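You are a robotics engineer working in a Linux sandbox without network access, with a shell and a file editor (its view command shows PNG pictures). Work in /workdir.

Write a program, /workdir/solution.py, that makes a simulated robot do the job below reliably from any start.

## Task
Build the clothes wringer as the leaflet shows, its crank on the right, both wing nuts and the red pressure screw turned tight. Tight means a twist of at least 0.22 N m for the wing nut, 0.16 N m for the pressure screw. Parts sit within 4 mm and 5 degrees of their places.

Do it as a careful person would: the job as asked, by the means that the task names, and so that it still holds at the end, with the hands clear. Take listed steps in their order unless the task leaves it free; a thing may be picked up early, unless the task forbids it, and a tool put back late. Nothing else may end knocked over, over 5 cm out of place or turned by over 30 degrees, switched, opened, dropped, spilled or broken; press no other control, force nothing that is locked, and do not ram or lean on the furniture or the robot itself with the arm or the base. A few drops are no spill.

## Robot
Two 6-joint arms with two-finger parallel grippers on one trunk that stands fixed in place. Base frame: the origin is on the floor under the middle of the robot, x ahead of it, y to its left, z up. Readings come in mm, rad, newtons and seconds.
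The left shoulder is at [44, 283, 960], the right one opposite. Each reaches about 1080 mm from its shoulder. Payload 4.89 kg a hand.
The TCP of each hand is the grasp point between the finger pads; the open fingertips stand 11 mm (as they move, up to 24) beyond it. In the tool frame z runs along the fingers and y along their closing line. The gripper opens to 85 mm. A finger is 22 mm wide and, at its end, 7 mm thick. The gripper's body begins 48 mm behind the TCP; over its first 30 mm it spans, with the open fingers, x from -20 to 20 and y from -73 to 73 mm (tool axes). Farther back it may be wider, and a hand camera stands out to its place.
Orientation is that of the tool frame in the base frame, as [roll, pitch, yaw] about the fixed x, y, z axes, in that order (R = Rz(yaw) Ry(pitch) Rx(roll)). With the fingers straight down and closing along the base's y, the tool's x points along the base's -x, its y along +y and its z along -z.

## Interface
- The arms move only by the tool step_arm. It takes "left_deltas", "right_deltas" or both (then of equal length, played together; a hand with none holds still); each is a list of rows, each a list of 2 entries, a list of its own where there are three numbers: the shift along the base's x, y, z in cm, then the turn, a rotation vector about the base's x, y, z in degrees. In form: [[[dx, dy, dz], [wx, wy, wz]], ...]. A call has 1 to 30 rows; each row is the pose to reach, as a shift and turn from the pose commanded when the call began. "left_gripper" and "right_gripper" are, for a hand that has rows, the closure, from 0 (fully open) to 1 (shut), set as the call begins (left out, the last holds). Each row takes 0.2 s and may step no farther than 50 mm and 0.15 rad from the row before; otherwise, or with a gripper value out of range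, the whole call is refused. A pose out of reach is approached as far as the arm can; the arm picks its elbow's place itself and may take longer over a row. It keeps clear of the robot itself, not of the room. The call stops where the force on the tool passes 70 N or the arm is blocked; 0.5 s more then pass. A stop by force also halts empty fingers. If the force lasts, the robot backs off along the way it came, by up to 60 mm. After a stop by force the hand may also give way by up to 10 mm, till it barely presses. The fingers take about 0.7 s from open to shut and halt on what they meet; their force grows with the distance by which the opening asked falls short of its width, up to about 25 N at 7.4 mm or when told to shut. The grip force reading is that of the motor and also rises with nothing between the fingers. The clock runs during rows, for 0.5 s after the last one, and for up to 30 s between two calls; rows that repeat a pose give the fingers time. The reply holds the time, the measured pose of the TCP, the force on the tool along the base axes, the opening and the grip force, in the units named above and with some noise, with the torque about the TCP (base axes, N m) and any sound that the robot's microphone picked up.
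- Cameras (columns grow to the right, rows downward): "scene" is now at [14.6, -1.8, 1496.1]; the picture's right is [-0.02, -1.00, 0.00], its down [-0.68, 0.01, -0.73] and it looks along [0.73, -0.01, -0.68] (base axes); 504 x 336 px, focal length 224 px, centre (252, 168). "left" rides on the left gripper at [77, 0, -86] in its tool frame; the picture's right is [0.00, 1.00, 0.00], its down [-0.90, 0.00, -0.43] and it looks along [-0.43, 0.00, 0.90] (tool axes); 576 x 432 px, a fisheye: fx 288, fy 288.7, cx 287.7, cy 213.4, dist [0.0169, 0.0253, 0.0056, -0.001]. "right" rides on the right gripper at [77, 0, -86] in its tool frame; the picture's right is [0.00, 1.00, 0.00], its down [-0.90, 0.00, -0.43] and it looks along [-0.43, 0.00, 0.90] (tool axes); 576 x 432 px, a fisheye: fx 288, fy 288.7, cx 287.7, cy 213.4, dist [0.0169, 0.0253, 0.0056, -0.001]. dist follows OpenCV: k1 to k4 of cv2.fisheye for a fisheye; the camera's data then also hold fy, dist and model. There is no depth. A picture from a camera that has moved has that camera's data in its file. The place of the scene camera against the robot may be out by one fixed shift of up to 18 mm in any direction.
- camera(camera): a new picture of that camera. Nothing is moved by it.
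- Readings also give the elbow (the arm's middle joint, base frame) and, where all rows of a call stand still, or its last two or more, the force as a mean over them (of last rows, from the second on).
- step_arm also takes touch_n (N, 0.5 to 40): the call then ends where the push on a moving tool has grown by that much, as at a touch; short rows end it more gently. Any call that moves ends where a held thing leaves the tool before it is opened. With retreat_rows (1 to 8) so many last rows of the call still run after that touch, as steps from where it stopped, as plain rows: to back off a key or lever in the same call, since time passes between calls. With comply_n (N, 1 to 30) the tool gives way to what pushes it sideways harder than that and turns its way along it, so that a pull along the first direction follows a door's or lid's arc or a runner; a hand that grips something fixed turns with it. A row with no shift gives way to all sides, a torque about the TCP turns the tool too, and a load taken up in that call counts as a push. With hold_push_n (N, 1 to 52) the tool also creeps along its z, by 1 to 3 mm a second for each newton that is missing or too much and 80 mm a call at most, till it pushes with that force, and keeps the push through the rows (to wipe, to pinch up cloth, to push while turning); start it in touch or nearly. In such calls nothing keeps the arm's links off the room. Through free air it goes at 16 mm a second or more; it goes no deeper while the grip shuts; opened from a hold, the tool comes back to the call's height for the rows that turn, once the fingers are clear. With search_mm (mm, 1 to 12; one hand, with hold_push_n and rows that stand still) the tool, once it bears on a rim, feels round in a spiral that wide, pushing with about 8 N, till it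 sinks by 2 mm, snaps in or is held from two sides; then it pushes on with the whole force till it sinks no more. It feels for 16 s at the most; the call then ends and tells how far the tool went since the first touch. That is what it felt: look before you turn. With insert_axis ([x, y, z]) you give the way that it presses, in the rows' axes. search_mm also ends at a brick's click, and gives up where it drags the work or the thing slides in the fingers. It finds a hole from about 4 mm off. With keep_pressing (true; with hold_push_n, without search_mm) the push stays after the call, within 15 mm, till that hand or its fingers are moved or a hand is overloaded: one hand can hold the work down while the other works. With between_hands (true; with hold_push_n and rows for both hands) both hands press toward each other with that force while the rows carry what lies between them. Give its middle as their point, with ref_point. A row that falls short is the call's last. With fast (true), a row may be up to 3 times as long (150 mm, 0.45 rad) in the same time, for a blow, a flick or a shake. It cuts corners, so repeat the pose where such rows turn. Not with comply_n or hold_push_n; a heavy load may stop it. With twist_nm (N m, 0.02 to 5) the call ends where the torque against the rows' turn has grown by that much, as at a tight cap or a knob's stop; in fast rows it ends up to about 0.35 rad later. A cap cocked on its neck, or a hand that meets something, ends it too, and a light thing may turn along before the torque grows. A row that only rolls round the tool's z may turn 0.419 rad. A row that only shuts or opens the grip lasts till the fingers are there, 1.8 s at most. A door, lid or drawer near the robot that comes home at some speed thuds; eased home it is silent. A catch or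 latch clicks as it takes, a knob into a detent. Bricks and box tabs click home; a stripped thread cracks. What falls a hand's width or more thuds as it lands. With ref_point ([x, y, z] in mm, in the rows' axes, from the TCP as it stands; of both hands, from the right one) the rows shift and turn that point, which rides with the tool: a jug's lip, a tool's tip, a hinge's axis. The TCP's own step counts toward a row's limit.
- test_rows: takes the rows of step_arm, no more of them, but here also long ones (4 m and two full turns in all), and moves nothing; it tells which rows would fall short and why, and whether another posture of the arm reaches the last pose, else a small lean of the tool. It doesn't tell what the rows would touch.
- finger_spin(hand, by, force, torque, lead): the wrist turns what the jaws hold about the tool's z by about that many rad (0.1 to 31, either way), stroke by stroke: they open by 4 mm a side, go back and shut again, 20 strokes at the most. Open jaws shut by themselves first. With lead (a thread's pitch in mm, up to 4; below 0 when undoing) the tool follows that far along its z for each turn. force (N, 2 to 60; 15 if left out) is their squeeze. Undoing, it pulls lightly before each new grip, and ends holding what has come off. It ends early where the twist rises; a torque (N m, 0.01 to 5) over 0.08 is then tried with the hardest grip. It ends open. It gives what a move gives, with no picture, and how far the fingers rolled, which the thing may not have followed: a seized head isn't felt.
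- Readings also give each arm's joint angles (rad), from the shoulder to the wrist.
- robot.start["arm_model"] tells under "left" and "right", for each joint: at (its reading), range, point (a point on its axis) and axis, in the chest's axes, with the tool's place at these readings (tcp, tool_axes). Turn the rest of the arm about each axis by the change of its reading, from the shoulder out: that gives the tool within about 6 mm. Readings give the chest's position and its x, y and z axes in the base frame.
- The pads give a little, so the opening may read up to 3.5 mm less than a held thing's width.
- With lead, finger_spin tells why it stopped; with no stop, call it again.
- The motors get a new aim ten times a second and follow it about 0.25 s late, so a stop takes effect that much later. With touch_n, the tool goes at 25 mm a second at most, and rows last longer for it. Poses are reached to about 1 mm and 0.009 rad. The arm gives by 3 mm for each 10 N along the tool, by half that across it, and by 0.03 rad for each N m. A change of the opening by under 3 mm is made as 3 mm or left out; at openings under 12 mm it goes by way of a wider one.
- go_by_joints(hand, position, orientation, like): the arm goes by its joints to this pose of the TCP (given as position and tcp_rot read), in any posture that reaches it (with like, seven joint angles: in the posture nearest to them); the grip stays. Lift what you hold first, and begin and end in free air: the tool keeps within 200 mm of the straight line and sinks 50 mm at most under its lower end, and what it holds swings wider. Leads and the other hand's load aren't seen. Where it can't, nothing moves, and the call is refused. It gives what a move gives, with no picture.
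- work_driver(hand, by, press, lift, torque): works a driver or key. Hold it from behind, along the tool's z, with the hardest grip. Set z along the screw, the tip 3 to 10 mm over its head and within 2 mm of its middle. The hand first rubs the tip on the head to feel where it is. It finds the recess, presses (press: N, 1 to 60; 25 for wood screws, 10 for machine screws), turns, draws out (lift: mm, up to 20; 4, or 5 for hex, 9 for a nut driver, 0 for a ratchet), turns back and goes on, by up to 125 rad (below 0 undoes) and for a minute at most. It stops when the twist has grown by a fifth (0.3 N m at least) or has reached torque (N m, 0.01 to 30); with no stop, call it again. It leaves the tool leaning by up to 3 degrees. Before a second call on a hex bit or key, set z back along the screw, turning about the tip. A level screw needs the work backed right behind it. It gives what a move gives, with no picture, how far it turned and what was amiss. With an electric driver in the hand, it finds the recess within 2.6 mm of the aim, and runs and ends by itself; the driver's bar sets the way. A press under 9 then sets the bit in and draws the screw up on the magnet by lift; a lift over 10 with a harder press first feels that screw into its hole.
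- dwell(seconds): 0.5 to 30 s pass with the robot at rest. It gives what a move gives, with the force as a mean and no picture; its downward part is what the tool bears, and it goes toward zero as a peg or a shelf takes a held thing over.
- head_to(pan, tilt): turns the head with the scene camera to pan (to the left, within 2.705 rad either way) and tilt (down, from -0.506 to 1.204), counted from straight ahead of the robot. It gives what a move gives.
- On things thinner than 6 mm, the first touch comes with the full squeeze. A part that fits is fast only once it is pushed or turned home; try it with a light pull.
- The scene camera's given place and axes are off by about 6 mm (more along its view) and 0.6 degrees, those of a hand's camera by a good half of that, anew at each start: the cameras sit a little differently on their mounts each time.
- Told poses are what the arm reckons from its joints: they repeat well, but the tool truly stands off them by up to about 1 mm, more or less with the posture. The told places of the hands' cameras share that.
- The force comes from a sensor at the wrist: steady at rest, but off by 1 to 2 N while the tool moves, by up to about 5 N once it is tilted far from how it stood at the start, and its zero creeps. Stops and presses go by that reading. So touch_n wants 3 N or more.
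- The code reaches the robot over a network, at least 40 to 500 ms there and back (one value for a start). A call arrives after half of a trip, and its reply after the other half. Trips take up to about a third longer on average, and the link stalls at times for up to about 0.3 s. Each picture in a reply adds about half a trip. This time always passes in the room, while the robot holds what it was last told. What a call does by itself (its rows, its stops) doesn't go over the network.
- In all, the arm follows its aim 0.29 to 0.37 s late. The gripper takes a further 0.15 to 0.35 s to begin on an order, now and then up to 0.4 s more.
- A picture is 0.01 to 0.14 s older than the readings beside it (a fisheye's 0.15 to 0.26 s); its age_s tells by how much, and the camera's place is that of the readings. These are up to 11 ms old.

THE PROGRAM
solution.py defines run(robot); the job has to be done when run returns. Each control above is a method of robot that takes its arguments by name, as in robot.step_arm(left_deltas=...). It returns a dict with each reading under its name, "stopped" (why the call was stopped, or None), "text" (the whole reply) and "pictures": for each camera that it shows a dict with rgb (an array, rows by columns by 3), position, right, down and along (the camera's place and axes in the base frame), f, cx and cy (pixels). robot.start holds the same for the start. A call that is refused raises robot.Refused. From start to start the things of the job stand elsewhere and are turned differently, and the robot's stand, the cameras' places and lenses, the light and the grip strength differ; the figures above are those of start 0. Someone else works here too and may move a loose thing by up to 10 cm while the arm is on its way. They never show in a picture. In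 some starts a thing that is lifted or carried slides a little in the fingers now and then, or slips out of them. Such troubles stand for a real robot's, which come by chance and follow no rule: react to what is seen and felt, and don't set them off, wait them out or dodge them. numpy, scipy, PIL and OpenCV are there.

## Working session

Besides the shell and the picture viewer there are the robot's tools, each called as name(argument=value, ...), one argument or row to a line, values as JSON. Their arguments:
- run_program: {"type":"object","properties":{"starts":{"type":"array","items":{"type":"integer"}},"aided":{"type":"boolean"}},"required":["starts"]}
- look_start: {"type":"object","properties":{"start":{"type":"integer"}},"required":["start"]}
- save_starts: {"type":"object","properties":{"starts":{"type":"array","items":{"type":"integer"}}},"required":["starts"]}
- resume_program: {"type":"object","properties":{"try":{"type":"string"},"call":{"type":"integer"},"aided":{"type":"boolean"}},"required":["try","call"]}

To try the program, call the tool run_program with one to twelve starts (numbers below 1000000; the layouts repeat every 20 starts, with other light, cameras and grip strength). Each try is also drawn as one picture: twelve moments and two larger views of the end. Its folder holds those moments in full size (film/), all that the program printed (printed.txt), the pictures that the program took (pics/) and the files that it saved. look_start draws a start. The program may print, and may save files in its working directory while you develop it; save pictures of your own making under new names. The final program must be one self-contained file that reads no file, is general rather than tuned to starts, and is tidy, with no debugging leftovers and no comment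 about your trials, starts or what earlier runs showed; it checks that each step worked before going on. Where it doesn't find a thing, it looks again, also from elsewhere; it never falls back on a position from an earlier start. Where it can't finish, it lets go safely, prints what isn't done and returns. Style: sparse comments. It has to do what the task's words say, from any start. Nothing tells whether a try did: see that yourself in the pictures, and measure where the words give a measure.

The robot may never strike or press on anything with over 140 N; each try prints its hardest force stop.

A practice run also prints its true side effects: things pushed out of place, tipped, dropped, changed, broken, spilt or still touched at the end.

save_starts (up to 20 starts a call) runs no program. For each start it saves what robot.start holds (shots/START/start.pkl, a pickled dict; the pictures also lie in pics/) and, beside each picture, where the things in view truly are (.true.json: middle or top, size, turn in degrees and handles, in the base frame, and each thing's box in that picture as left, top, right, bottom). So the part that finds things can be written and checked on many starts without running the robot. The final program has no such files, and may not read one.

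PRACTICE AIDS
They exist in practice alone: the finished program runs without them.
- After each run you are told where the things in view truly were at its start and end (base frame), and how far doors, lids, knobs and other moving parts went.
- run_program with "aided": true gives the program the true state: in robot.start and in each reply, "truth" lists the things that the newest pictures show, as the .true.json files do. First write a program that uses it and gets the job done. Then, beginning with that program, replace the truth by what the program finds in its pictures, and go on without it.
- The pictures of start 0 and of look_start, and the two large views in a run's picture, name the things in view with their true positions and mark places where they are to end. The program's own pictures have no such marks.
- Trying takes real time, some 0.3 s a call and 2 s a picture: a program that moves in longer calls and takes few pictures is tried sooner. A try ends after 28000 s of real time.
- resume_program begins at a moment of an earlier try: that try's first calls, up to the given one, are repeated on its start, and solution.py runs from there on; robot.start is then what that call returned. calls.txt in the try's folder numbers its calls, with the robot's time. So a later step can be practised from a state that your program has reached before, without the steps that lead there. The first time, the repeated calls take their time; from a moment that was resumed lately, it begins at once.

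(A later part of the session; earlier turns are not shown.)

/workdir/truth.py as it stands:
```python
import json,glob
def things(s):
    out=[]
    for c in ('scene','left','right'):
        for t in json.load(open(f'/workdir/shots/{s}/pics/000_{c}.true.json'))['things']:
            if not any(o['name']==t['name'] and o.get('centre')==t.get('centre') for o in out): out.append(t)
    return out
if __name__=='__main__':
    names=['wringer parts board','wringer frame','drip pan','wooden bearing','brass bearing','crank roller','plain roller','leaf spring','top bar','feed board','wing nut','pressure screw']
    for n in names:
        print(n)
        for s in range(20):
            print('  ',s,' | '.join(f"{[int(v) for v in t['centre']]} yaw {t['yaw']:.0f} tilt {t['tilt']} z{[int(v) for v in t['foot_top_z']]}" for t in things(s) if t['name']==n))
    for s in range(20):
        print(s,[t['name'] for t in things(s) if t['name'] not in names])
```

```bash
cd /workdir && cat src/h_hands.py
```

```text
# ---------------------------------------------------------------- finding, carrying and seating parts

# The spaces to look at, as ranges in the frame's axes for the left hand, with distance, lean and opening.
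BOARD_LOOKS = [(((-200, 60), (170, 380), [0]), 320, 10, OPEN), (((-250, -80), (-40, 200), [0]), 280, 15, OPEN),
               (((-200, 66), (0, 330), (0, 100)), 360, 45, OPEN)]
FRAME_LOOKS = [(((-66, 66), (0, 128), (0, 200)), 300, 55, 50), (((-66, 66), (-60, 128), (0, 180)), 330, 25, 20)]
SEARCH_ORDER = [(CRANK, ROLLER), (PAN,), (SPRING,), (BAR, FEED), (SCREW,), (BRASS,), (WOOD,), (NUT,)]
TOUCH = 4.0
GIVE = 5.0  # the newtons that push the tool aside by a millimetre


def misfit(kind, T, seat):
    """How far a part is from a seat, in mm and degrees."""
    mm = np.linalg.norm(place(T, kind.painted.middle) - place(seat, kind.painted.middle))
    if kind.painted is RUBBER:
        return mm, min(slope(T[:3, 0], (seat @ twin)[:3, 0]) for twin in kind.twins)
    if kind in (NUT, SCREW):
        return mm, slope(T[:3, 2], seat[:3, 2])
    return mm, min(apart(T, seat @ twin)[1] for twin in kind.twins)


def sits(kind, T, seat):
    mm, degrees = misfit(kind, T, seat)
    return mm < 3.8 and degrees < 8


class Fitter(Cell):
    def holder(self):
        return next((arm for arm in self.arms if arm.load), None)

    def nearest(self, point):
        return self.arms[int(place(inv(self.board), point)[1] < 0)]

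    def hiders(self, *without):
        return self.bodies(*without) + [(FIXTURES, self.board)]

    def move_frame(self, T):
        for part in self.parts:
            if part.seated:
                part.T = T @ inv(self.frame) @ part.T
        self.frame = T

    def sweep(self, looks):
        views = []
        for arm in self.arms:
            self.park(arm.other)
            own = []
            for ranges, distance, lean, width in [] if arm.load else looks:
                points = place(self.board, box(*ranges) * (1, arm.side, 1))
                own += filter(None, [self.look(arm, points, distance, lean, own[-2:], width=width)])
            views += own
        return views

    def survey(self):
        for x, yaw in ((620, 30), (520, 0), (680, 50)):
            views = []
            for arm in self.arms:
                self.travel(arm, shift(x, arm.side * 230, 1090) @ rz(-arm.side * yaw) @ ry(-20) @ DOWN)
                views.append(self.view(arm))
            frame = find_frame(views)
            if frame.support > 0.35:
                break
        else:
            raise Setback("the frame is nowhere to be seen")
        self.frame = self.board = frame.T
        views += self.sweep(BOARD_LOOKS[:2] + FRAME_LOOKS[:1] + BOARD_LOOKS[2:] + FRAME_LOOKS[1:])
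        frame, mounts = calibrate(self.frame, views)
        for arm in self.arms:
            arm.mount = arm.mount @ mounts[arm.name]
        self.frame, self.board = frame.T, frame.T @ shift(z=-1.2)
        self.parts = [Part(kind) for kind in LEAFLET for _ in kind.seats]
        self.take_stock(views)

    def take_stock(self, views):
        loose = [part for part in self.parts if not part.seated and all(arm.load is not part for arm in self.arms)]
        for part in loose:
            part.T = None
        for kinds in SEARCH_ORDER:
            parts = [part for part in loose if part.kind in kinds]
            found = identify([part.kind for part in parts], views, self.board, self.bodies()) if parts else []
            for part, (score, T) in zip(parts, found):
                part.T = T if score > 0.5 else None
            note("stock", [score for score, _ in found]) if min([1] + [score for score, _ in found]) < 0.8 else None

    def close_look(self, part):
        """Fixes the pose of a lying part from nearby; returns whether it is there."""
        kind, spot = part.kind, place(part.T, part.kind.painted.middle)
        arm = self.nearest(spot)
        self.park(arm.other)
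        points, others, part.views = place(part.T, part.shape.points[::12]), self.hiders(part), []
        for k, lean in enumerate((20, 45, 55, 35)):
            view = self.look(arm, points, 250 if kind.long else 165, lean, part.views, self.hiders(part))
            part.views += filter(None, [view])
            if k > 0 and part.views:
                score, T = max(polish(kind, part.T, part.views, self.board, others),
                               examine(kind, spot, heading(part.T), part.views, self.board, others), key=lambda f: f[0])
                note("close", kind.name, score, apart(T, part.T))
                if score > (0.9 if k < 3 else 0.6):
                    part.T = shift(z=np.clip(sunken(kind, T, self.board), 0, 4)) @ T
                    return True
                if score < 0.4:
                    break
        return False

    def anchor(self, part):
        """The shape that holds a part's seat, its pose in the frame's axes, and all the other bodies."""
        for base in self.parts:
            if base.kind is part.kind.base:
                return base.shape, base.seat, self.bodies(part, base)
        return FRAME, np.eye(4), self.bodies(part)[1:]

    def landmark(self, part, points):
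        """The part's anchor as a body to be fitted mainly by its edges near these points."""
        shape, at, _ = self.anchor(part)
        away = cdist(place(self.frame @ at, shape.points), points).min(1)
        return Body(shape, self.frame @ at, (1.5, 1.5, 1, 0.002, 0.002, 0.004), weights=0.02 + np.exp(-(away / 55) ** 2))

    def check_frame(self, part, views):
        """Finds the frame anew if it seems to have moved; returns how far it has."""
        shape, at, others = self.anchor(part)
        body = Body(shape, self.frame @ at, (3, 3, 1, 0.002, 0.002, 0.02))
        fit([body], [view.but(play=(0.7, 0.002)) for view in views], others + [(part.shape, part.T)], (4, 3, 2, 1.5))
        mm, degrees = apart(body.T, body.prior)
        note("frame", body.support, body.count, difference(body.T, body.prior))
        if body.count > 100 and (body.support < 0.38 or mm > 2.5 or degrees > 0.8):
            return self.refind_frame()
        return 0

    def refind_frame(self):
        """Returns how far its posts have moved."""
        views = self.sweep(FRAME_LOOKS)
        frames = [Body(FRAME, T, (5, 5, 1, 0.002, 0.002, 0.03)) for T in (self.frame, find_frame(views).T)]
        for frame in frames:
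            fit([frame], [view.but(play=(0.4, 0.001)) for view in views], self.bodies()[1:], (8, 5, 3, 2, 1.5))
        frame = max(frames, key=lambda body: body.support)
        note("frame anew", frame.support, difference(frame.T, self.frame))
        if frame.support < 0.35:
            raise Setback("the frame is nowhere to be seen")
        mm, degrees = apart(frame.T, self.frame)
        self.move_frame(frame.T)
        return mm + POST_Y * np.radians(degrees)

    def measure(self, arm, views, entry=None):
        """Finds how the part lies in the fingers. With the points of an entry, returns the frame's pose as this arm meets it there."""
        part = arm.load
        _, at, others = (None, np.eye(4), self.bodies(part)) if entry is None else self.anchor(part)
        pad = arm.T @ shift(z=fingertip(arm.width) - 8)

        def fitted(T):
            bodies = [Body(part.shape, T, (2, 0.5, 2, 0.03, 0.08, 0.03), pad)] + ([] if entry is None else [self.landmark(part, entry)])
            fit(bodies, [view.but(play=(0.15, 0.0005) if view.name == arm.name else (1, 0.002)) for view in views],
                others, (4, 3, 2, 1.5))
            return bodies

        bodies = fitted(part.T)
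        if bodies[0].support < 0.6:
            across, tried = np.linspace(-10, 10, 11), []
            shifts = box(across, [0], across) @ pad[:3, :3].T
            for degrees in np.arange(-4, 5) * (2.5 if part.kind.long else 6):
                T = pad @ ry(degrees) @ inv(pad) @ part.T
                scores = match(part.kind, T, views, None, others, shifts) - 0.004 * np.linalg.norm(shifts, axis=1)
                tried.append((scores.max(), shift(*shifts[scores.argmax()]) @ T))
            rivals = [fitted(T) for _, T in sorted(tried, key=lambda t: -t[0])[:2]]
            bodies = max([bodies] + rivals, key=lambda found: found[0].support + 0.04 * (found is bodies))
        body, frame = bodies[0], bodies[-1]
        note("measure", body.support, body.count, difference(inv(arm.T) @ body.T, arm.grip), body.doubt[:3],
             *([] if entry is None else [frame.support, frame.count, difference(frame.T, frame.prior)]), views=views, bodies=bodies)
        if body.support > 0.2:
            part.T, arm.grip = body.T, inv(arm.T) @ body.T
        return frame.T @ inv(at)

    def take(self, part, stop, rough=False):
        """Closes in on the part from the end of the stop's way back, and grips it."""
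        arm, tool = stop.arm, part.T @ inv(stop.at) @ stop.tool
        arm.way_out = [shift(*offset) @ tool for offset in stop.back]
        part.misses.append(tool)
        self.line(arm, arm.way_out[0])
        if self.line(arm, tool, touch_n=TOUCH):
            if apart(arm.T, tool)[0] > 3:
                raise Setback("the fingers met something")
            self.line(arm, shift(z=1.5) @ arm.T)
        else:
            self.settle(arm, tool)
        self.jaws(arm, 0)
        note("grip", arm.width, stop.grasp.width, arm.force)
        if arm.width < 1.5 or not (rough or -4 < arm.width - stop.grasp.width < 2.5):
            self.jaws(arm, stop.opening)
            raise Setback("the fingers missed the part")
        part.misses.pop()
        arm.load, arm.grip, arm.jams = part, inv(stop.grasp.T), 0

    def let_go(self, stop):
        arm = stop.arm
        arm.load, arm.way_out = None, [shift(*offset) @ arm.T for offset in stop.back]
        self.jaws(arm, stop.opening)
        self.withdraw(arm)

    def withdraw(self, arm):
        while arm.way_out:
            self.line(arm, arm.way_out.pop(0), 15)

    def pick(self, part, stop, rough=False):
        arm = stop.arm
        self.park(arm.other)
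        self.travel(arm, shift(*stop.back[-1]) @ stop.tool, stop.opening)
        view, others = self.view(arm).but(play=(0.15, 0.0005)), self.hiders(part)
        alone = refine(part.kind, part.T, [view], others, (3, 2), (1.5, 1.5, 1.5, 0.03, 0.03, 0.03))
        note("pregrasp", alone.support, alone.count, difference(alone.T, part.T), views=[view], bodies=[alone])
        if alone.support < 0.2:
            raise Setback("the part is no longer where it was")
        before = part.T
        part.T = refine(part.kind, part.T, [view] + [v.but(play=(0.7, 0.0015)) for v in part.views], others, (3, 2, 1.5)).T
        stop.at = part.T @ inv(before) @ stop.at if part.kind is not ROLLER else shift(*(part.T - before)[:3, 3]) @ stop.at
        part.T = stop.at
        self.take(part, stop, rough)
        arm.way_out = [shift(*offset) @ arm.T for offset in stop.way]
        self.withdraw(arm)
        self.measure(arm, [self.view(arm)])

    def hand_over(self, give, take):
        part = give.arm.load
        self.park(take.arm)
        self.travel(give.arm, give.tool)
        self.travel(take.arm, shift(*take.back[-1]) @ take.tool, take.opening)
        self.measure(give.arm, [self.view(give.arm), self.view(take.arm)])
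        self.take(part, take)
        take.arm.way_out = []
        self.let_go(give)
        self.measure(take.arm, [self.view(take.arm), self.view(give.arm)])
        self.park(give.arm)

    def put_down(self, stop):
        arm = stop.arm
        self.park(arm.other)
        arm.way_out = [shift(*stop.way[-1]) @ stop.tool]
        self.travel(arm, arm.way_out[0])
        self.line(arm, shift(z=-2.5) @ stop.tool, touch_n=3)
        self.let_go(stop)

    def lower(self, arm, depth):
        """Feels the tool down by this depth, giving way to what pushes it aside."""
        start, zero, stalls = arm.T[:3, 3], arm.force, 0
        for leg in range(16):
            before, push = arm.T[2, 3], (arm.force - zero)[:2]
            left = depth - start[2] + before
            if left < 2.2 or stalls > 1 or np.linalg.norm((arm.T[:3, 3] - start)[:2]) > 3.5:
                return
            aside = shift(*push / GIVE * (np.linalg.norm(push) > 1)) @ arm.T
            drops = np.linspace(0, left if left < 45 else 35, 4)
            stopped = self.follow(arm, [shift(z=-drop) @ aside for drop in (*drops, drops[-1], drops[-1])], touch_n=TOUCH + 2 * (leg > 0))
            stalls = stalls + 1 if stopped and before - arm.T[2, 3] < 0.4 else 0
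            note("  leg", stopped, arm.T[:3, 3] - start + depth * EZ, arm.force - zero)

    def insert(self, stop, seat):
        """Lowers the held part into its seat, with the other hand's camera looking on."""
        arm, part, kind = stop.arm, stop.arm.load, stop.arm.load.kind
        frame, stance = self.frame, inv(self.frame) @ stop.at
        entry = place(frame @ shift(*kind.way[0]) @ stance, part.shape.points[::12])
        swept = [arm.cloud([*strung(stop.tool, stop.way, 40), *strung(stop.tool, stop.back, 40)])]

        def tool_at(offset):
            return frame @ shift(*offset) @ stance @ inv(arm.grip)

        def onlooker(unlike):
            hiders = self.bodies(part) + [(hand_shape(round(arm.width)), tool_at(kind.way[0]))]
            view = self.look(arm.other, entry, 260 if kind.long else 170, 65, unlike, hiders, swept)
            return [view] if view else []

        self.park(arm.other)
        self.travel(arm, tool_at(kind.way[-1]))
        views = [self.view(arm)]
        views += onlooker(views)
        if self.check_frame(part, views) > 2:
            return
        frame = self.measure(arm, views, entry)
        arm.way_out, arm.jams = [tool_at(kind.way[-1])], arm.jams + 1
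        self.line(arm, tool_at(kind.way[-1]))
        if self.line(arm, tool_at(kind.way[0]), touch_n=TOUCH):
            raise Setback("the part met something over its seat")
        arm.way_out = [tool_at(offset) for offset in kind.way]
        for attempt, aside in enumerate([(0, 0), (0, 0), (1, 0), (-1, 0), (0, 1), (0, -1)]):
            if attempt < 2:
                views = [self.view(arm), self.view(arm.other)]
                frame = self.measure(arm, views + onlooker(views), entry)
            self.settle(arm, tool_at(kind.way[0] + (*aside, 0)))
            self.lower(arm, kind.way[0][2] + 1.5)
            height = (inv(frame) @ part.T - stance)[2, 3]
            note("descend", height)
            if height < 2:
                break
            self.line(arm, shift(z=kind.way[0][2] - height) @ arm.T, 15)
        else:
            raise Setback("the part does not go in")
        self.let_go(stop)
        self.confirm(part, seat, [self.view(arm), self.view(arm.other)])

    def confirm(self, part, seat, views):
        """Checks in the pictures that a part sits in its seat."""
        kind, stance = part.kind, inv(self.frame) @ part.T
        guess = min((seat @ T for T, _ in kind.stances if kind.painted is not part.shape or kind is NUT or T[2, 3] == 0),
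                    key=lambda T: apart(T, stance)[1] if kind is not CRANK else apart(T, seat)[1])
        body = Body(part.shape, self.frame @ guess, (3, 3, 3, 0.08, 0.08, 0.08))
        mark, (_, at, others) = self.landmark(part, place(body.T, part.shape.points[::12])), self.anchor(part)
        fit([body, mark], [view.but(play=(0.7, 0.002)) for view in views], others, (4, 3, 2, 1.5))
        part.T = mark.prior @ inv(mark.T) @ body.T
        note("confirm", body.support, body.count, misfit(kind, part.T, self.frame @ seat), difference(part.T, self.frame @ guess), views=views, bodies=[body, mark])
        if body.support > 0.25 and body.count > 15 and sits(kind, part.T, self.frame @ seat):
            part.seat = seat

    def find(self, kind, seat):
        """A loose part of this kind, the handiest for the seat, with its pose fixed."""
        parts = [part for part in self.parts if part.kind is kind and not part.seated]
        for search in range(3):
            known = [part for part in parts if part.T is not None]
            if known:
                part = min(known, key=lambda p: np.linalg.norm(p.middle - place(self.frame, seat[:3, 3])))
                if self.close_look(part):
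                    return part
            self.take_stock(self.sweep(BOARD_LOOKS))
        raise Setback(f"the {kind.name} is nowhere to be seen")

    def step(self, kind, seat):
        """Brings a part one move nearer to the seat."""
        arm = self.holder()
        part = arm.load if arm else self.find(kind, seat)
        if not arm and sits(kind, part.T, self.frame @ seat):
            part.seat = seat
            return
        how, plan = Planner(self, part).plan(seat, regrip=bool(arm and arm.jams > 1))
        note("plan", kind.name, how, plan and (plan.cost, plan.first.arm.name, slope(plan.first.tool[:3, 2], -EZ)))
        if plan is None:
            if arm:
                arm.jams = 0
            raise Setback(f"there is no way to take the {kind.name}")
        if not arm:
            self.pick(part, plan.first, how == "aside")
        if how == "aside" or (arm and how == "board"):
            self.put_down(plan.then)
        elif arm and how == "hand":
            self.hand_over(*plan.then)
        elif arm:
            self.insert(plan.then, seat)

    def recover(self):
        """Notices a part that has left the fingers, and takes the hands back from where a setback left them."""
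        for arm in self.arms:
            if arm.load:
                self.jaws(arm, 0)
                if arm.width < 1.5:
                    note("lost", arm.load.kind.name, place(inv(self.frame), arm.load.middle))
                    arm.load.T, arm.load = None, None
            self.withdraw(arm)
```

```bash
cd /workdir && cat src/i_threads.py src/j_run.py dev/main.py build.py
```

```text
# ---------------------------------------------------------------- turning nuts and the screw

NOTCH = 7.5


class Builder(Fitter):
    def read_wings(self, part, views):
        """Finds a nut's or screw's heading and height on its thread; returns how far it has sunk."""
        seat = part.seat
        kind, others = part.kind, self.bodies(part)
        shifts, tried, found = rises(*np.arange(-16, 3, 1.0)), [], []
        for yaw in range(0, 180, 8):
            T = self.frame @ seat @ rz(yaw)
            scores = match(kind, T, views, None, others, shifts)
            tried.append((scores.max(), shift(*shifts[scores.argmax()]) @ T))
        for _, T in sorted(tried, key=lambda t: -t[0])[:4]:
            body = Body(kind.shape, T, (1.5, 1.5, 2, 0.02, 0.02, 0.15))
            fit([body], [view.but(play=(0.4, 0.001)) for view in views], others, (3, 2, 1.5))
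            found.append(body)
        body = max(found, key=lambda b: b.support)
        note("wings", body.support, body.count, difference(inv(self.frame) @ body.T, seat), views=views, bodies=[body])
        if body.support < 0.25:
            raise Setback(f"the {kind.name} cannot be made out on its thread")
        part.T = body.T
        return (seat - inv(self.frame) @ body.T)[2, 3]

    def swing(self, part):
        """The arm, its hold on the part's axis, and the headings between which it can best swing that hold."""
        thread, best = part.kind.thread, (np.inf,)
        axis = shift(*part.T[:2, 3], (self.frame @ part.seat)[2, 3] + thread.level)
        hand = hand_spheres(thread.span + 14)
        for arm, lean, flip in itertools.product(self.arms, (0, 15, 30, 45, 60, 75), (0, 180)):
            hold = shift(z=6) @ ry(-lean) @ DOWN @ shift(-5 * (lean > 0), 0, 6 - fingertip(thread.core)) @ rz(flip)
            tools = np.array([axis @ rz(-NOTCH * k) @ hold for k in range(48)])
            qs = arm.linkage.joints(tools)
            costs = strain(qs) + 0 * arm.linkage.joints(shift(z=45) @ tools)[:, 0]
            within = np.isfinite(costs)
            rooms = clearance(arm.linkage.spheres(qs[within], hand), self.obstacles(part) + [arm.other.parked], 2) if within.any() else 0
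            costs[within] += np.where(rooms > 0.9, 0, np.inf)
            for length, first in itertools.product((24, 12), range(48)):
                run = (first + np.arange(length + 1)) % 48
                cost = costs[run].max() + 12 / length + np.abs(np.diff(qs[run], axis=0)).max() + np.abs(qs[run, 5]).max() / 10
                if cost < best[0] and np.abs(np.diff(qs[run], axis=0)).max() < 0.4:
                    best = cost, arm, axis, hold, -NOTCH * first, NOTCH * length
        if best[0] == np.inf:
            raise Setback(f"there is no way to turn the {part.kind.name}")
        note("swing", best[0], best[1].name, slope(best[3][:3, 2], -EZ), best[4:])
        return best[1:]

    def stroke(self, arm, axis, degrees, thread, wary):
        """Grips, and turns clockwise by these degrees or till it is tight; returns whether it is.
        Side forces are given way to, and tell where the axis really is."""
        zero = arm.T[:3, :3].T @ np.c_[arm.force, arm.torque]

        def felt():
            force, torque = (np.c_[arm.force, arm.torque] - arm.T[:3, :3] @ zero).T
            return force, torque[2] + np.cross(arm.T[:3, 3] - axis[:3, 3], force)[2] / 1000

        self.jaws(arm, 0)
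        if not thread.core - 5 < arm.width < thread.span + 3:
            raise Setback("the fingers missed the wings")
        (force, twist), stopped, firm = felt(), False, 0
        note("  shut", arm.width, force, twist)
        axis[:2, 3] += force[:2] / GIVE
        while degrees > 3:
            slow = stopped or twist > 0.08
            leg = 5 if stopped or twist > thread.tight else 30 if slow or wary or np.linalg.norm(force) > 3 else degrees
            start, angles = arm.T, np.linspace(0, -min(leg, degrees), int(min(leg, degrees) / (3 if slow else 8)) + 2)[1:]
            poses = [shift(*force / GIVE + (thread.pitch + 1) * angle / 360 * EZ) @ axis @ rz(angle) @ inv(axis) @ start for angle in angles]
            stopped = self.follow(arm, poses + poses[-1:] * 2, **({} if leg == 5 else {"twist_nm": 0.08}))
            turned, (force, twist) = -np.degrees(difference(arm.T, start)[5]) % 360, felt()
            turned = min(leg, degrees) if not stopped else turned * (turned < 270)
            if turned > 25 and not stopped:
                axis[:2, 3] += np.clip(0.7 * np.linalg.solve(np.eye(2) - rz(-turned)[:2, :2], force[:2] / GIVE), -1, 1)
            note("  turn", stopped, turned, force, twist, (arm.T - axis)[2, 3], axis[:2, 3])
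            firm += (twist > 1.35 * thread.tight) + (twist > 1.75 * thread.tight)
            if firm > 1:
                return True
            degrees, wary = degrees - max(turned, 1), False
        return False

    def tighten(self, part):
        """Turns a nut or the screw home, stroke by stroke."""
        kind, thread = part.kind, part.kind.thread
        arm, axis, hold, top, length = self.swing(part)
        points, wide, end = place(part.T, part.shape.points[::12]), thread.span + 14, top - length

        def tool_at(angle, rise=0):
            return shift(z=rise) @ axis @ rz(angle) @ hold

        self.park(arm.other)
        self.travel(arm, tool_at(top - length / 2, 45), wide)
        swept = [arm.cloud([tool_at(angle, rise) for angle in np.linspace(end, top, 7) for rise in (0, 45)])]
        views = [self.view(arm)]
        views += filter(None, [self.look(arm.other, points, 170, 65, views, self.bodies(part), swept)])
        self.read_wings(part, views)
        axis[:2, 3], angle = part.T[:2, 3], end + (heading(part.T) - end) % length
        self.travel(arm, tool_at(angle, 45))
        try:
            if self.line(arm, tool_at(angle), touch_n=TOUCH):
                raise Setback("the fingers met something")
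            for count in range(int(16 * 360 / length)):
                if self.stroke(arm, axis, angle - end, thread, count < 3):
                    break
                self.jaws(arm, wide)
                self.follow(arm, [tool_at(back) for back in np.arange(end, top + 1, 15)[1:]] + [tool_at(top)] * 3, fast=True)
                angle = top
            else:
                raise Setback(f"the {kind.name} does not get tight")
        finally:
            self.jaws(arm, wide)
            self.line(arm, shift(z=45) @ arm.T, 15)
        self.refind_frame()
        arm, views = self.nearest(points.mean(0)), []
        self.park(arm.other)
        for lean in (50, 65):
            views += filter(None, [self.look(arm, points, 170, lean, views, self.bodies(part))])
        if self.read_wings(part, views) < thread.travel:
            raise Setback(f"the {kind.name} jams before it is home")

    def mount(self, kind, seat):
        setbacks = 0
        for _ in range(30):
            part = next((part for part in self.parts if part.seat is seat), None)
            try:
                self.recover()
                if not part:
                    self.step(kind, seat)
                    continue
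                if kind.thread:
                    self.tighten(part)
                return
            except Setback as trouble:
                note("setback", str(trouble))
                setbacks += 1
                if setbacks > 6:
                    break
        raise Setback(f"the {kind.name} could not be put in")

    def stand_back(self):
        """Puts down what a hand still holds, and takes both hands clear."""
        for _ in range(3):
            try:
                self.recover()
                for arm in self.arms:
                    if arm.load:
                        plan = Planner(self, arm.load).aside()
                        if plan is None:
                            raise Setback(f"there is no place for the {arm.load.kind.name}")
                        self.put_down(plan.then)
                for arm in self.arms:
                    self.park(arm)
                return
            except Setback as trouble:
                print(f"The hands are not clear yet: {trouble}.")


def run(robot):
    builder, steps = Builder(robot), [(kind, seat) for kind in LEAFLET for seat in kind.seats]
    try:
        builder.survey()
        while steps:
            builder.mount(*steps[0])
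            del steps[0]
        print("The wringer is built, with both wing nuts and the pressure screw tight.")
    except Setback as trouble:
        print(f"Stopped: {trouble}. Not done: {', '.join(kind.name for kind, _ in steps)}.")
    builder.stand_back()


import pickle,time,traceback,base64
STATE=None
STOP_AT=99
TRUTH={};NOW=[None];LOG=[];SHOTS=[];CALLS=[0,0.0]
def fmt(x):
    if isinstance(x,(float,np.floating)): return '%.2f'%x
    if isinstance(x,np.ndarray) and x.shape==(6,): x=x*[1,1,1,57.3,57.3,57.3]
    if isinstance(x,(np.ndarray,tuple,list)): return '('+' '.join('%.1f'%v if isinstance(v,(float,np.floating)) else str(v) for v in x)+')'
    return str(x)
SHAPES={id(k.shape):k.name for k in LEAFLET+[STAND]}
def note(*a,views=(),bodies=()):
    line='%d %.0fs '%tuple(CALLS)+' '.join(map(fmt,a))
    if views:
        line+=' #%d'%len(SHOTS)
        SHOTS.append(dict(views=[{k:(cv2.imencode('.jpg',x,[1,93])[1] if k=='rgb' else [(None,T) for _,T in x] if k=='blockers' else x) for k,x in vars(v).items() if k not in('tensor','flow','clear','likely')} for v in views],bodies=[(SHAPES[id(b.shape)],b.T) for b in bodies]))
    if a[0] in('setback','stock','wings'): line+=' T'+' '.join('%d:(%.0f %.0f %.0f)/%s'%(k[0],*place(inv(NOW[1].board),k[1]),v) for n,d in TRUTH.items() if NOW[0] and NOW[0].split()[-1] in n and (NOW[0][:4] in n or 'bearing' not in n) for k,v in d.items())
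    LOG.append(line)
    open('log.txt','w').write('\n'.join(LOG)+'\n')
def snapshot(job,k):
    return dict(k=k,call=CALLS[0],time=CALLS[1],frame=job.frame,board=job.board,mounts=[a.mount for a in job.arms],parts=[(p.kind.name,p.T,None if p.seat is None else [s is p.seat for s in p.kind.seats].index(True)+1) for p in job.parts])
class Counted:
    def __init__(s,robot): s.r=robot; s.start=robot.start; s.Refused=robot.Refused
    def __getattr__(s,name):
        def call(**k):
            CALLS[0]+=1; r=getattr(s.r,name)(**k); CALLS[1]=float(r.get('time',CALLS[1])); s.last=r
            if r.get('stopped') and 'as much as' not in r['stopped'] or 'sound' in r['text'].lower() or 'heard' in r['text'].lower(): note('  reply',name,r.get('stopped'),[l for l in r['text'].split('\n') if 'sound' in l.lower() or 'heard' in l.lower()])
            for t in r.get('truth') or []: TRUTH.setdefault(t['name'],{}); TRUTH[t['name']]={k:v for k,v in TRUTH[t['name']].items() if k[0]==CALLS[0]}; TRUTH[t['name']][CALLS[0],tuple(t['centre'])]=t.get('yaw')
            return r
        return call
def run(robot):
    job=Builder(Counted(robot)); states=[]; steps=[(kind,seat) for kind in LEAFLET for seat in kind.seats]; k=0
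    try:
        if STATE:
            S=min(pickle.loads(base64.b64decode(STATE)),key=lambda S:abs(S['time']-robot.start['time'])); job.S=S; KN={x.name:x for x in LEAFLET}; job.frame,job.board,k=S['frame'],S['board'],S['k']; CALLS[0]=S['call']
            for a,m in zip(job.arms,S['mounts']): a.mount=m
            for name,T,seated in S['parts']:
                p=Part(KN[name]); p.T=T; p.seat=min(p.kind.seats,key=lambda s:misfit(p.kind,T,job.frame@s)[0]) if seated else None; job.parts.append(p)
        else: job.survey()
        while True:
            states.append(snapshot(job,k))
            if k>=min(len(steps),STOP_AT): break
            note('=== step',k,steps[k][0].name); NOW[:]=steps[k][0].name,job; job.mount(*steps[k]); k+=1
        if 'experiment' in globals(): experiment(job)
    except Exception as e:
        note('FAILED',traceback.format_exc()[-700:] if not isinstance(e,Setback) else str(e)); print(LOG[-1][-300:])
    try: job.stand_back()
    except Exception: note('FAILED back',traceback.format_exc()[-500:])
    print('reached step',k,'time',CALLS[1],'setbacks',sum('setback' in l for l in LOG))
    pickle.dump(states,open('states.pkl','wb')); pickle.dump(SHOTS,open('shots.pkl','wb'))
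# usage: build.py [stop_at] [run:step ...] [experiment.py]  -> solution.py (development build)
import sys,glob,pickle,base64,os,re,numpy as np
src=''.join(open(f).read() for f in sorted(glob.glob('/workdir/src/*.py'))); open('/workdir/tmp/k.py','w').write(src+'\ndef note(*a,**k): pass\n')
m=open('/workdir/dev/main.py').read(); SS=[]
for a in sys.argv[1:]:
    if a.isdigit(): m=m.replace('STOP_AT=99','STOP_AT='+a)
    elif a.endswith('.py'): m+='\n'+open(a).read()
    else:
        r,k=a.split(':'); S=[s for s in pickle.load(open(f'/workdir/runs/{r}/states.pkl','rb')) if str(s['k'])==k][-1]
        calls=[l.split() for l in open(f'/workdir/runs/{r}/calls.txt') if l[0].isdigit() or l.strip()[:1].isdigit()]
        if 'time' in S: c=min(calls[::-1],key=lambda c:abs(float(c[1])-S['time']))
        else: c=[c for c in calls if int(c[0])==S['call']][0]; S['time']=float(c[1])
        S['run']=r; SS.append(S); print('resume',r,'call',c,S['call'])
if SS: m=m.replace('STATE=None','STATE=%r'%base64.b64encode(pickle.dumps(SS,4)))
open('/workdir/solution.py','w').write(src+m)
```

```bash
cd /workdir && cat tmp/s4.py && cat dev/x6.py && ls runs | tail -20 && cat runs/022*/printed.txt | head -70
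```

```text
import sys,time; sys.path[:0]=['/workdir/dev','/workdir/tmp']
from ds import *; from s3 import err,KN
for n in map(int,sys.argv[1:]):
    D,F,vs=calibrated(n); G=pickle.load(open(f'tmp/gt{n}.pkl','rb')); B=F@shift(z=-1.2); known=[(FRAME,F)]; t0=time.time(); line=[]; l2=[]; out=[]
    for ks in ((CRANK,ROLLER),(PAN,),(SPRING,),(BAR,FEED),(SCREW,),(BRASS,BRASS),(WOOD,WOOD),(NUT,NUT)):
        R=identify(ks,vs[:12],B,known)
        for k,(sc,T) in zip(ks,R):
            e=err(k,T,G); line.append(k.name[:2]+' %.2f'%sc+('/%.0f,%.0f'%e if e[0]>4 or e[1]>8 else ''))
            if not k.long:
                c=place(T,k.painted.middle); ws=[v for v in vs[12:] if v.d['tag'][1]==k.name and np.linalg.norm(np.subtract(v.d['tag'][2],c))<30]
                if ws and n not in (0,1,3,5,8,11):
                    sc,T=examine(k,c,0,ws,B,known+[(FIXTURES,B)]); e=err(k,T,G); l2.append(k.name[:2]+' %.2f'%sc+('/%.0f,%.0f'%e if e[0]>1.5 or e[1]>5 else ''))
            out.append((k.name,T))
        known+=[(k.shape,r[1]) for k,r in zip(ks,R)]
    pickle.dump(out,open(f'tmp/found{n}.pkl','wb'))
    print(n,round(time.time()-t0),' '.join(line),'||',' '.join(l2),flush=True)
def run(robot):
    job=Builder(Counted(robot)); R=job.robot
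    for arm,lean,top in ((job.arms[0],75,-322.5),(job.arms[1],60,-292.5),(job.arms[1],15,-292.5)):
        axis=shift(800,arm.side*130,1130); best=None
        for flip in (0,180):
            hold=shift(z=6)@ry(-lean)@DOWN@shift(-5,0,6-fingertip(15))@rz(flip)
            if arm.linkage.along([axis@rz(top-k)@hold for k in range(0,91,10)]) is not None: break
        job.park(arm.other); job.travel(arm,axis@rz(top)@hold,15)
        for rep in range(2):
            job.line(arm,axis@rz(top)@hold); job.jaws(arm,15); zero=arm.T[:3,:3].T@np.c_[arm.force,arm.torque]; out=[fmt(arm.force)+fmt(arm.torque*10)]
            for leg in range(3):
                poses=[axis@rz(-a)@inv(axis)@arm.T for a in (7.5,15,22.5,30,30,30)]
                s=job.follow(arm,poses,twist_nm=0.08); f,m=(np.c_[arm.force,arm.torque]-arm.T[:3,:3]@zero).T; out.append('%d F%s M%s'%(s,fmt(f),fmt(m*10)))
            print(arm.name,lean,flip,' | '.join(out).replace('-0.0','0'))
    print(R.last['text'][:900])
014_start9
015_start9
016_start15
017_start15
018_start15
019_start15
020_start15
021_start20
021_start21
021_start22
021_start23
021_start24
021_start26
021_start27
021_start28
021_start30
021_start31
021_start32
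021_start33
022_start31
left 75 0 (-2.1 -1.7 -1.6)(1.4 -2.0 0.6) | 1 F(0.1 -0.6 0.4) M(-0.2 0.1 0.9) | 1 F(0.8 -0.4 0) M(-0.1 0 1.0) | 1 F(0.6 -0.6 0.6) M(-0.3 0.4 1.4)
left 75 0 (-1.6 -2.1 -1.4)(1.2 -1.7 1.6) | 1 F(0.6 0.1 0.0) M(0 -0.2 -0.2) | 1 F(0.9 -1.3 0.5) M(0.5 0.4 1.7) | 1 F(0.7 -0.6 0.1) M(0.1 -0.4 0.7)
right 60 0 (-0.6 -2.2 0.7)(0.1 -0.3 0.5) | 0 F(1.0 -0.2 0.4) M(0.5 0.8 0.4) | 1 F(2.3 0.3 0.6) M(-0.1 1.8 0.9) | 1 F(1.4 -0.2 0.6) M(0.4 1.2 0.7)
right 60 0 (-0.9 -1.9 1.0)(-0.5 -0.3 0.1) | 1 F(1.1 -0.6 -0.2) M(0.7 0.3 1.2) | 0 F(1.6 -1.0 0.3) M(1.4 0.8 1.3) | 1 F(2.3 -0.9 -0.5) M(1.5 0.5 1.2)
right 15 0 (0.1 -0.8 1.1)(0.6 0.2 0.2) | 0 F(0.4 0.3 -0.4) M(-0.2 0.3 -0.1) | 0 F(0.9 0.1 -0.7) M(-0.1 0.9 -0.3) | 0 F(1.1 -0.1 -1.1) M(0.3 1.0 -0.3)
right 15 0 (0.3 -0.5 0.4)(0.4 0.2 0.3) | 0 F(-0.3 0.4 0.7) M(-0.6 -0.1 -0.5) | 0 F(0.6 0.2 0.6) M(0.2 1.0 -0.3) | 0 F(0.4 -0.3 0.4) M(1.0 0.5 -0.5)
time: 71.2
left_position: [498.7, 440.3, 1080.0]
left_tcp_rot: [3.133, 0.002, 3.14]
left_contact_force: [0.0, 0.0, -0.2]
left_mean force: [0.01, -0.13, 0.05]
left_wrist_torque: [0.02, 0.01, 0.0]
left_gripper_width: 15.1
left_grip_force: 0.1
left_joint angles: [-0.353, -0.166, 0.0, 1.883, 1.724, 1.578, -0.354]
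left_elbow: [-3.1, 388.9, 1379.0]
right_position: [800.2, -130.4, 1154.6]
right_tcp_rot: [-3.139, 0.262, 2.745]
right_contact_force: [-0.1, -0.6, 0.8]
right_mean force: [0.11, -0.7, 0.89]
right_wrist_torque: [0.12, 0.01, -0.02]
right_gripper_width: 14.8
right_grip_force: 0.0
right_joint angles: [0.251, 0.644, 0.0, 0.752, 1.606, 1.728, 0.632]
right_elbow: [306.2, -350.0, 1300.0]
right joints allow a turn about the tool's z of: [2.443, -3.665]
chest position: [-0.1, -0.1, 960.0]
chest axes: [[1.0, 0.0, 0.0], [0.0, 1.0, 0.0], [0.0, 0.0, 1.0]]
head pan, tilt: [0.002, 0.716]
```

```bash
cd /workdir && cat dev/tl.py; cat runs/022*/log.txt | head -80; cat tmp/p1.py; cat tmp/ed.py
```

```text
# tl.py run from to : compact tightening log
import sys,re
out=[]
for l in open(f'/workdir/runs/{sys.argv[1]}/log.txt'):
    w=l.replace('(',' ').replace(')',' ').split()
    if not w or not w[0].isdigit() or not int(sys.argv[2])<=int(w[0])<=int(sys.argv[3]): continue
    f=lambda a:'%.0f,%.0f,%.0f'%tuple(round(float(x))+0.0 for x in a)
    if w[2]=='shut': out.append('\n%s w%s F%s t%s'%(w[0],w[3],f(w[4:7]),w[7]))
    elif w[2]=='turn': out.append(' | %s%.0f F%s t%s'%('!' if w[3]=='True' else '',float(w[4]),f(w[5:8]),w[8])+(' z%.1f'%float(w[9]) if len(sys.argv)>4 else ''))
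    elif w[2] in('swing','wings','confirm','setback','descend','===') or 'anew' in l: out.append('\n'+' '.join(l.split()[2:]).replace('-0.0','0')[:110])
print(''.join(out).replace('t0.','t.').replace('t-0.','t-.'))
5 10s   reply step_arm stopped in row 2 (left hand): the torque grew by the amount asked; the commanded pose is now the measured one ()
6 12s   reply step_arm stopped in row 3 (left hand): the torque grew by the amount asked; the commanded pose is now the measured one ()
7 13s   reply step_arm stopped in row 2 (left hand): the torque grew by the amount asked; the commanded pose is now the measured one ()
10 18s   reply step_arm stopped in row 4 (left hand): the torque grew by the amount asked; the commanded pose is now the measured one ()
11 19s   reply step_arm stopped in row 3 (left hand): the torque grew by the amount asked; the commanded pose is now the measured one ()
12 20s   reply step_arm stopped in row 2 (left hand): the torque grew by the amount asked; the commanded pose is now the measured one ()
18 35s   reply step_arm stopped in row 2 (right hand): the torque grew by the amount asked; the commanded pose is now the measured one ()
19 36s   reply step_arm stopped in row 2 (right hand): the torque grew by the amount asked; the commanded pose is now the measured one ()
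22 41s   reply step_arm stopped in row 3 (right hand): the torque grew by the amount asked; the commanded pose is now the measured one ()
24 45s   reply step_arm stopped in row 2 (right hand): the torque grew by the amount asked; the commanded pose is now the measured one ()
import sys,time; sys.path[:0]=['/workdir/dev','/workdir/tmp']
from ds import *; import fake,k as K
KN={k.name:k for k in LEAFLET}
def cell_of(n):
    c=Cell(fake.Fake(n,K)); F=pickle.load(open(f'/workdir/tmp/cal{n}.pkl','rb'))[0]; c.frame=F; c.board=F@shift(z=-1.2)
    for nm,T in pickle.load(open(f'/workdir/tmp/found{n}.pkl','rb')):
        p=Part(KN[nm]); p.T=shift(z=np.clip(sunken(p.kind,T,c.board),0,4))@T; c.parts.append(p)
    return c
def desc(s): return '%s%.0f'%(s.arm.name[0],slope(s.tool[:3,2],-EZ))
if __name__=='__main__':
  only=[a for a in sys.argv[1:] if not a.isdigit()]
  for n in [int(a) for a in sys.argv[1:] if a.isdigit()]:
    c=cell_of(n); line=[]
    for kind in LEAFLET:
        ps=sorted([p for p in c.parts if p.kind is kind],key=lambda p:-p.middle[1])
        for p,seat in zip(ps,kind.seats):
            if not only or kind.name[:2] in only:
                t=time.time(); how,pl=Planner(c,p).plan(seat); t=time.time()-t
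                line.append(kind.name[:2]+(':%s%.1f %s>%s'%(how[0].upper(),pl.cost,desc(pl.first),desc(pl.then) if how!='hand' else desc(pl.then[0])+desc(pl.then[1])) if pl else ':NONE')+(' %ds'%t if t>4 else ''))
            p.T=c.frame@seat
    print(n,' | '.join(line),flush=True)
def sub(f,a,b,n=1):
    f='/workdir/src/'+f if '/' not in f else f
    s=open(f).read(); assert s.count(a)>=1,(f,a); assert n!=1 or s.count(a)==1,(f,a,s.count(a)); open(f,'w').write(s.replace(a,b))
def between(f,a,b,new):
    f='/workdir/src/'+f if '/' not in f else f
    s=open(f).read(); i=s.index(a); j=s.index(b,i) if b else len(s); open(f,'w').write(s[:i]+new+s[j:])
```

```bash
cd /workdir && grep -n "=== step" runs/021_start20/log.txt | tail -5; python3 dev/tl.py 021_start20 0 9999 | awk '/=== step 9/{f=1} f' | cut -c1-420 | head -90
```

```text
137:359 904s === step 8 top bar
150:393 982s === step 9 wing nut
223:527 1405s === step 10 wing nut
282:651 1786s === step 11 pressure screw
375:845 2290s === step 12 feed board
=== step 9 wing nut
descend -1.13
confirm 0.44 181.86 (1.7 1.4) (1.3 -1.1 0.0 0.8 -1.1 -0.5) #51
swing 0.79 left 0.00 (-105.0 180.0)
wings 0.52 307.19 (-0.4 0.3 -1.6 -1.0 -0.7 61.0) #52 T433:(-14 111 216)/61.0 433:(-186 -53 5)/125.0
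436 w14.70 F1,0,0 t-.01 | 30 F0,2,0 t.02 | 136 F0,-1,0 t.02
441 w14.70 F-1,0,0 t.02 | 30 F0,0,-1 t-.02 | 150 F3,2,2 t.03
446 w14.70 F-3,1,0 t-.00 | 30 F0,0,0 t.01 | 150 F6,0,0 t.03
451 w14.70 F2,-1,0 t-.00 | 180 F-3,4,5 t.01
455 w14.70 F-8,3,0 t-.01 | 30 F0,1,0 t.01 | 150 F10,1,0 t.03
460 w14.70 F7,-2,-1 t-.02 | 30 F2,-3,-1 t.01 | 30 F1,-2,1 t.02 | 30 F-4,2,0 t.03 | 30 F1,-1,0 t.03 | 60 F2,2,2 t-.01
468 w14.10 F-4,1,-1 t-.01 | 30 F-1,1,-1 t-.04 | 150 F0,1,3 t.03
473 w14.10 F-3,1,0 t.02 | 30 F0,0,-1 t.02 | 150 F7,-1,0 t.04
478 w14.10 F2,-1,0 t-.00 | 180 F-1,4,2 t.05
482 w14.10 F-6,3,1 t-.01 | 30 F0,0,0 t-.00 | 150 F8,3,1 t.05
487 w14.10 F4,-1,0 t.02 | 30 F4,-2,0 t.05 | 30 F0,-1,0 t.04 | 120 F0,1,1 t.03
493 w14.10 F-7,2,0 t-.03 | 30 F-2,3,0 t.03 | 30 F-2,2,0 t-.03 | 120 F8,-3,0 t.03
499 w14.10 F1,-2,0 t.01 | !26 F-1,1,0 t-.07 | 5 F-1,1,1 t.09 | !4 F-2,1,1 t-.12 | 5 F0,1,0 t.16 | !2 F-2,2,0 t-.16 | 5 F-1,1,0 t.21 | !2 F0,1,1 t-.11 | 5 F-1,1,0 t.26 | 5 F-1,-1,0 t.30 | 5 F2,2,0 t.42 | 5 F-1,0,0 t.49
frame anew 0.54 (0.2 1.1 -0.2 0 0 0.1)
wings 0.43 251.10 (-0.3 -0.3 -7.5 -0.3 -0.4 31.0) #53 T527:(-14 111 210)/31.0 527:(-186 -53 5)/125.0
=== step 10 wing nut
descend -1.03
confirm 0.44 128.81 (2.4 1.0) (-0.3 -1.6 -1.8 -0.7 -0.7 -0.3) #58
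swing 0.79 right 0.00 (-255.0 180.0)
wings 0.42 308.00 (0.1 0 -0.8 -0.3 -1.3 134.5) #59 T569:(-14 111 210)/31.0 569:(15 -109 216)/135.0
572 w14.70 F1,1,0 t.02 | 29 F-1,0,0 t-.00
576 w14.70 F1,0,0 t-.00 | 30 F0,1,0 t-.01 | 150 F1,-1,0 t.03
581 w14.70 F-3,-1,0 t.01 | 30 F0,1,0 t-.02 | 150 F1,2,0 t-.00
586 w14.70 F-1,0,0 t.00 | 180 F1,2,0 t.01
590 w14.70 F2,0,0 t-.01 | 180 F-4,-2,3 t.03
594 w14.70 F-3,-2,1 t-.01 | 30 F0,0,0 t-.01 | 150 F2,5,0 t.03
599 w14.70 F3,1,0 t-.03 | 180 F-2,1,3 t-.00
603 w14.70 F-1,0,0 t-.03 | 180 F1,-1,3 t.02
607 w14.70 F2,0,0 t-.01 | 180 F2,2,1 t-.02
611 w14.70 F-2,-1,1 t-.02 | 180 F2,1,0 t-.05
615 w14.10 F-3,-1,0 t-.00 | 180 F6,3,0 t.03
619 w14.10 F3,1,0 t.01 | 30 F-1,1,0 t-.00 | 150 F-1,-4,0 t.02
624 w14.10 F-6,-2,1 t.02 | 30 F0,0,1 t.01 | !142 F2,3,1 t-.11 | 5 F2,2,0 t.09
630 w14.10 F1,0,0 t.13 | !6 F0,0,0 t-.11 | 5 F0,0,0 t.28 | 5 F1,-1,0 t.28 | 5 F0,0,0 t.32 | 5 F0,0,0 t.38
frame anew 0.55 (0.2 -0.3 0.2 0.0 0 -0.2)
wings 0.30 241.97 (0.7 1.1 -7.8 0.2 -0.7 108.4) #60 T651:(-14 111 210)/31.0 651:(15 -109 210)/105.0
=== step 11 pressure screw
descend 0.84
confirm 0.49 178.36 (0.3 2.1) (0.0 1.9 0.1 2.1 -0.1 1.4) #65
swing 1.22 left 15.00 (-337.5 90.0)
wings 0.49 202.25 (0.2 -0.8 1.2 -0.1 0.5 74.0) #66 T704:(1 1 208)/74.0
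707 w49.90 F0,0,0 t-.01 | 30 F-2,5,0 t.05 | 21 F3,-1,0 t.01
712 w17.60 F3,-4,0 t.01 | 30 F1,-2,0 t-.03 | 60 F-4,0,1 t-.02
717 w49.90 F1,-3,0 t-.01 | 30 F-3,0,1 t-.01 | 30 F0,-1,1 t-.05 | 30 F0,0,1 t-.00
723 w17.60 F0,0,0 t-.00 | 90 F-1,4,0 t-.03
727 w49.90 F1,0,2 t.00 | 90 F0,1,1 t-.03
731 w17.90 F1,0,0 t.01 | 90 F-1,0,0 t-.00
735 w49.90 F0,0,0 t.00 | 90 F1,1,0 t-.04
739 w17.90 F0,1,0 t.00 | 90 F2,-2,1 t-.04
743 w49.90 F2,-6,0 t.02 | 30 F1,-2,2 t-.03 | 60 F-7,4,1 t-.03
748 w17.90 F-1,2,0 t-.01 | 90 F-2,4,0 t-.08
752 w49.90 F5,-3,1 t.00 | 30 F-5,1,0 t-.02 | 30 F2,-2,0 t-.01 | 30 F-1,-1,2 t.01
758 w17.90 F5,-6,1 t.02 | 30 F-3,-2,0 t-.02 | 30 F-1,-2,1 t-.04 | 30 F-1,1,0 t-.02
764 w49.90 F0,0,0 t.01 | 90 F-3,2,2 t-.05
768 w17.90 F3,-4,0 t-.00 | 30 F0,-2,0 t-.04 | 60 F-2,1,1 t-.04
773 w49.90 F0,1,0 t-.01 | 90 F1,2,0 t-.06
777 w17.90 F-2,3,0 t.01 | 30 F0,0,-1 t-.09 | 60 F4,0,0 t-.04
782 w49.90 F0,-3,2 t.01 | 30 F-1,0,0 t-.04 | 60 F0,4,3 t-.05
787 w17.90 F0,-1,0 t.01 | 90 F-4,5,1 t-.05
791 w49.90 F0,-1,0 t.03 | 90 F-1,1,1 t-.05
795 w17.90 F2,-3,0 t.01 | 30 F-4,0,0 t-.01 | 30 F2,-1,0 t-.05 | 30 F1,0,1 t-.04
801 w49.90 F1,-2,2 t-.00 | 30 F0,0,0 t-.04 | 60 F-4,2,0 t-.05
806 w17.90 F1,-1,0 t-.00 | 90 F-5,5,1 t-.08
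810 w49.90 F-1,4,0 t-.02 | 30 F4,1,0 t-.04 | 30 F1,0,0 t-.06 | 30 F0,-1,0 t-.05
816 w17.90 F5,-3,0 t-.01 | 30 F-4,-2,0 t-.01 | 30 F0,-3,0 t-.05 | 30 F-2,1,1 t-.03
822 w49.90 F1,-2,0 t-.01 | !17 F0,0,0 t-.17 | 5 F1,1,0 t.10 | !7 F0,2,0 t-.31 | 5 F-1,1,0 t.23 | 5 F1,0,0 t.20 | 5 F0,0,0 t.71
frame anew 0.53 (-0.1 1.0 0 -0.1 0.0 0.1)
wings 0.48 202.65 (0.4 -1.2 -7.9 0.1 0.8 73.5) #67 T845:(1 2 199)/74.0
=== step 12 feed board
descend 0.95
confirm 0.54 549.24 (1.1 0.6) (-0.3 0.7 -0.8 -0.1 0.6 -0.1) #74
```

```bash
cd /workdir && for s in 21 23 32; do echo "== $s"; ls -la runs/021_start$s | awk '{print $5,$6,$7,$8,$9}' | tail -n +4; tail -c 400 runs/021_start$s/printed.txt; tail -n 2 runs/021_start$s/calls.txt | cut -c1-200; done; cat dev/ds.py | head -45; cat dev/fake.py
```

```text
== 21
457 Jan 1 1970 calls.txt
4096 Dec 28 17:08 film
1784801 Jan 1 1970 film.png
4096 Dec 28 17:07 pics
0 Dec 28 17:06 printed.txt
105573 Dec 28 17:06 solution.py
25 60.2 s step_arm
26 60.8 s camera
== 23
4096 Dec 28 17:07 .link
4096 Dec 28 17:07 pics
0 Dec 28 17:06 printed.txt
105573 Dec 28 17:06 solution.py
== 32
7836 Jan 1 1970 calls.txt
4096 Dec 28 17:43 film
1821220 Jan 1 1970 film.png
7865 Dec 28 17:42 log.txt
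12288 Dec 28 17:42 pics
0 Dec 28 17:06 printed.txt
105573 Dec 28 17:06 solution.py
390 1124.0 s step_arm
391 1124.6 s camera
import sys,pickle,glob; sys.path[:0]=['/workdir/tmp','/workdir/dev','/workdir']
from k import *
np.set_printoptions(precision=2,suppress=True,linewidth=170)
def data(n):
    f=sorted(glob.glob(f'/workdir/runs/01[12]_start{n}/data.pkl'))[-1]
    D=pickle.load(open(f,'rb'))
    for d in D: d['picture']['rgb']=cv2.imdecode(d['picture']['rgb'],1)
    return D
def view_of(d,M=None):
    v=View(d['picture'],d['name'],np.eye(4) if M is None else M[d['name']],[d['hands'][k][::-1] for k in sorted(d['hands'],key=lambda k:k!=d['name'])])
    v.d=d
    return v
def truth_of(D,name):
    out=[]
    for d in D:
        for t in d['truth']:
            if t['name']==name and t not in out: out.append(t)
    return out
def frame_truth(D):
    t=truth_of(D,'wringer frame')[0]; return shift(*t['centre'][:2],749)@rz(t['yaw']+90)
def mm(T): return difference(T,np.eye(4))*[1,1,1,57.3,57.3,57.3]
class Acc:
    """mean displacement of each model edge"""
    def __init__(s,shape): s.s=shape; n=len(shape.points); s.H=np.zeros((n,3,3)); s.b=np.zeros((n,3))
    def add(s,v,T,others=(),reach=2):
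        i,P,uv,nn=v.edges_of(s.s,T,others)
        if not len(i): return
        o,w=find_edges(v,uv,nn,reach); g=np.stack([((v.project(P+0.1*e)-uv)*nn).sum(1) for e in T[:3,:3].T],1)/0.1
        w=w/(1+(o/1.0)**2)
        np.add.at(s.H,i,w[:,None,None]*g[:,:,None]*g[:,None]); np.add.at(s.b,i,(w*o)[:,None]*g)
    def report(s,least=50,sel=lambda p:True):
        sh=s.s; key=np.round(np.c_[sh.left,sh.right,(sh.left*sh.points).sum(1),(sh.right*sh.points).sum(1)],1)
        _,lab=np.unique(key,axis=0,return_inverse=True); lab=lab.ravel()
        for k in range(lab.max()+1):
            m=lab==k; H=s.H[m].sum(0)
            if np.trace(H)>least and sel(sh.points[m].mean(0)):
                d=np.linalg.solve(H+np.eye(3)*np.trace(H)*0.02,s.b[m].sum(0)); print(sh.points[m].mean(0).round(1),'t',sh.tangents[m][0].round(1),'d',d,int(np.trace(H)))
def calibrated(n):
    D=data(n); F,M,Ts=pickle.load(open(f'/workdir/tmp/cal{n}.pkl','rb')); vs=[view_of(d,M) for d in D]
    for v,T in zip(vs,Ts): v.T=T
    return D,F,vs
import pickle,sys,json,numpy as np
from scipy.spatial.transform import Rotation
sys.path[:0]=['/workdir']
import truth
class Fake:
    """kinematic stand-in for the robot: moves exactly, returns the start pictures"""
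    class Refused(Exception): pass
    def __init__(s,n,K):
        s.start=pickle.load(open(f'/workdir/shots/{n}/start.pkl','rb')); s.r=dict(s.start); s.K=K; s.truth=truth.things(n); s.t=0
        s.L={h:K.Linkage(k,np.array([60,420*k,960.])) for h,k in (('left',1),('right',-1))}
    def step_arm(s,**a):
        K=s.K; s.r=r=dict(s.r); r['stopped']=None; r['text']=''
        for h in ('left','right'):
            if h+'_deltas' in a:
                T0=K.pose(r[h+'_position'],Rotation.from_euler('xyz',r[h+'_tcp_rot']).as_matrix()); P=T0
                for d,w in a[h+'_deltas']:
                    T=K.nudged(T0,np.r_[np.array(d)*10,np.radians(w)]); mm,dg=K.apart(T,P); assert mm<=50 and np.radians(dg)<=0.15,(mm,dg); P=T
                    q=s.L[h].joints(T,0.2); assert q is not None,T
                r[h+'_position']=T[:3,3]; r[h+'_tcp_rot']=Rotation.from_matrix(T[:3,:3]).as_euler('xyz'); r[h+'_joint angles']=np.insert(q,2,0)
                if h+'_gripper' in a: r[h+'_gripper_width']=85.3*(1-a[h+'_gripper'])
                s.t+=0.2*len(a[h+'_deltas'])+0.8
        return r
    def camera(s,camera):
        r=dict(s.r); p=dict(s.start['pictures'][camera]); K=s.K
        T=lambda r:K.pose(r[camera+'_position'],Rotation.from_euler('xyz',r[camera+'_tcp_rot']).as_matrix())
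        D=T(r)@K.inv(T(s.start)); p['position']=K.place(D,p['position'])
        for k in ('right','down','along'): p[k]=D[:3,:3]@p[k]
        r['pictures']={camera:p}; r['truth']=s.truth; s.t+=0.3
        return rtail: cannot open 'runs/021_start23/calls.txt' for reading: No such file or directory
```

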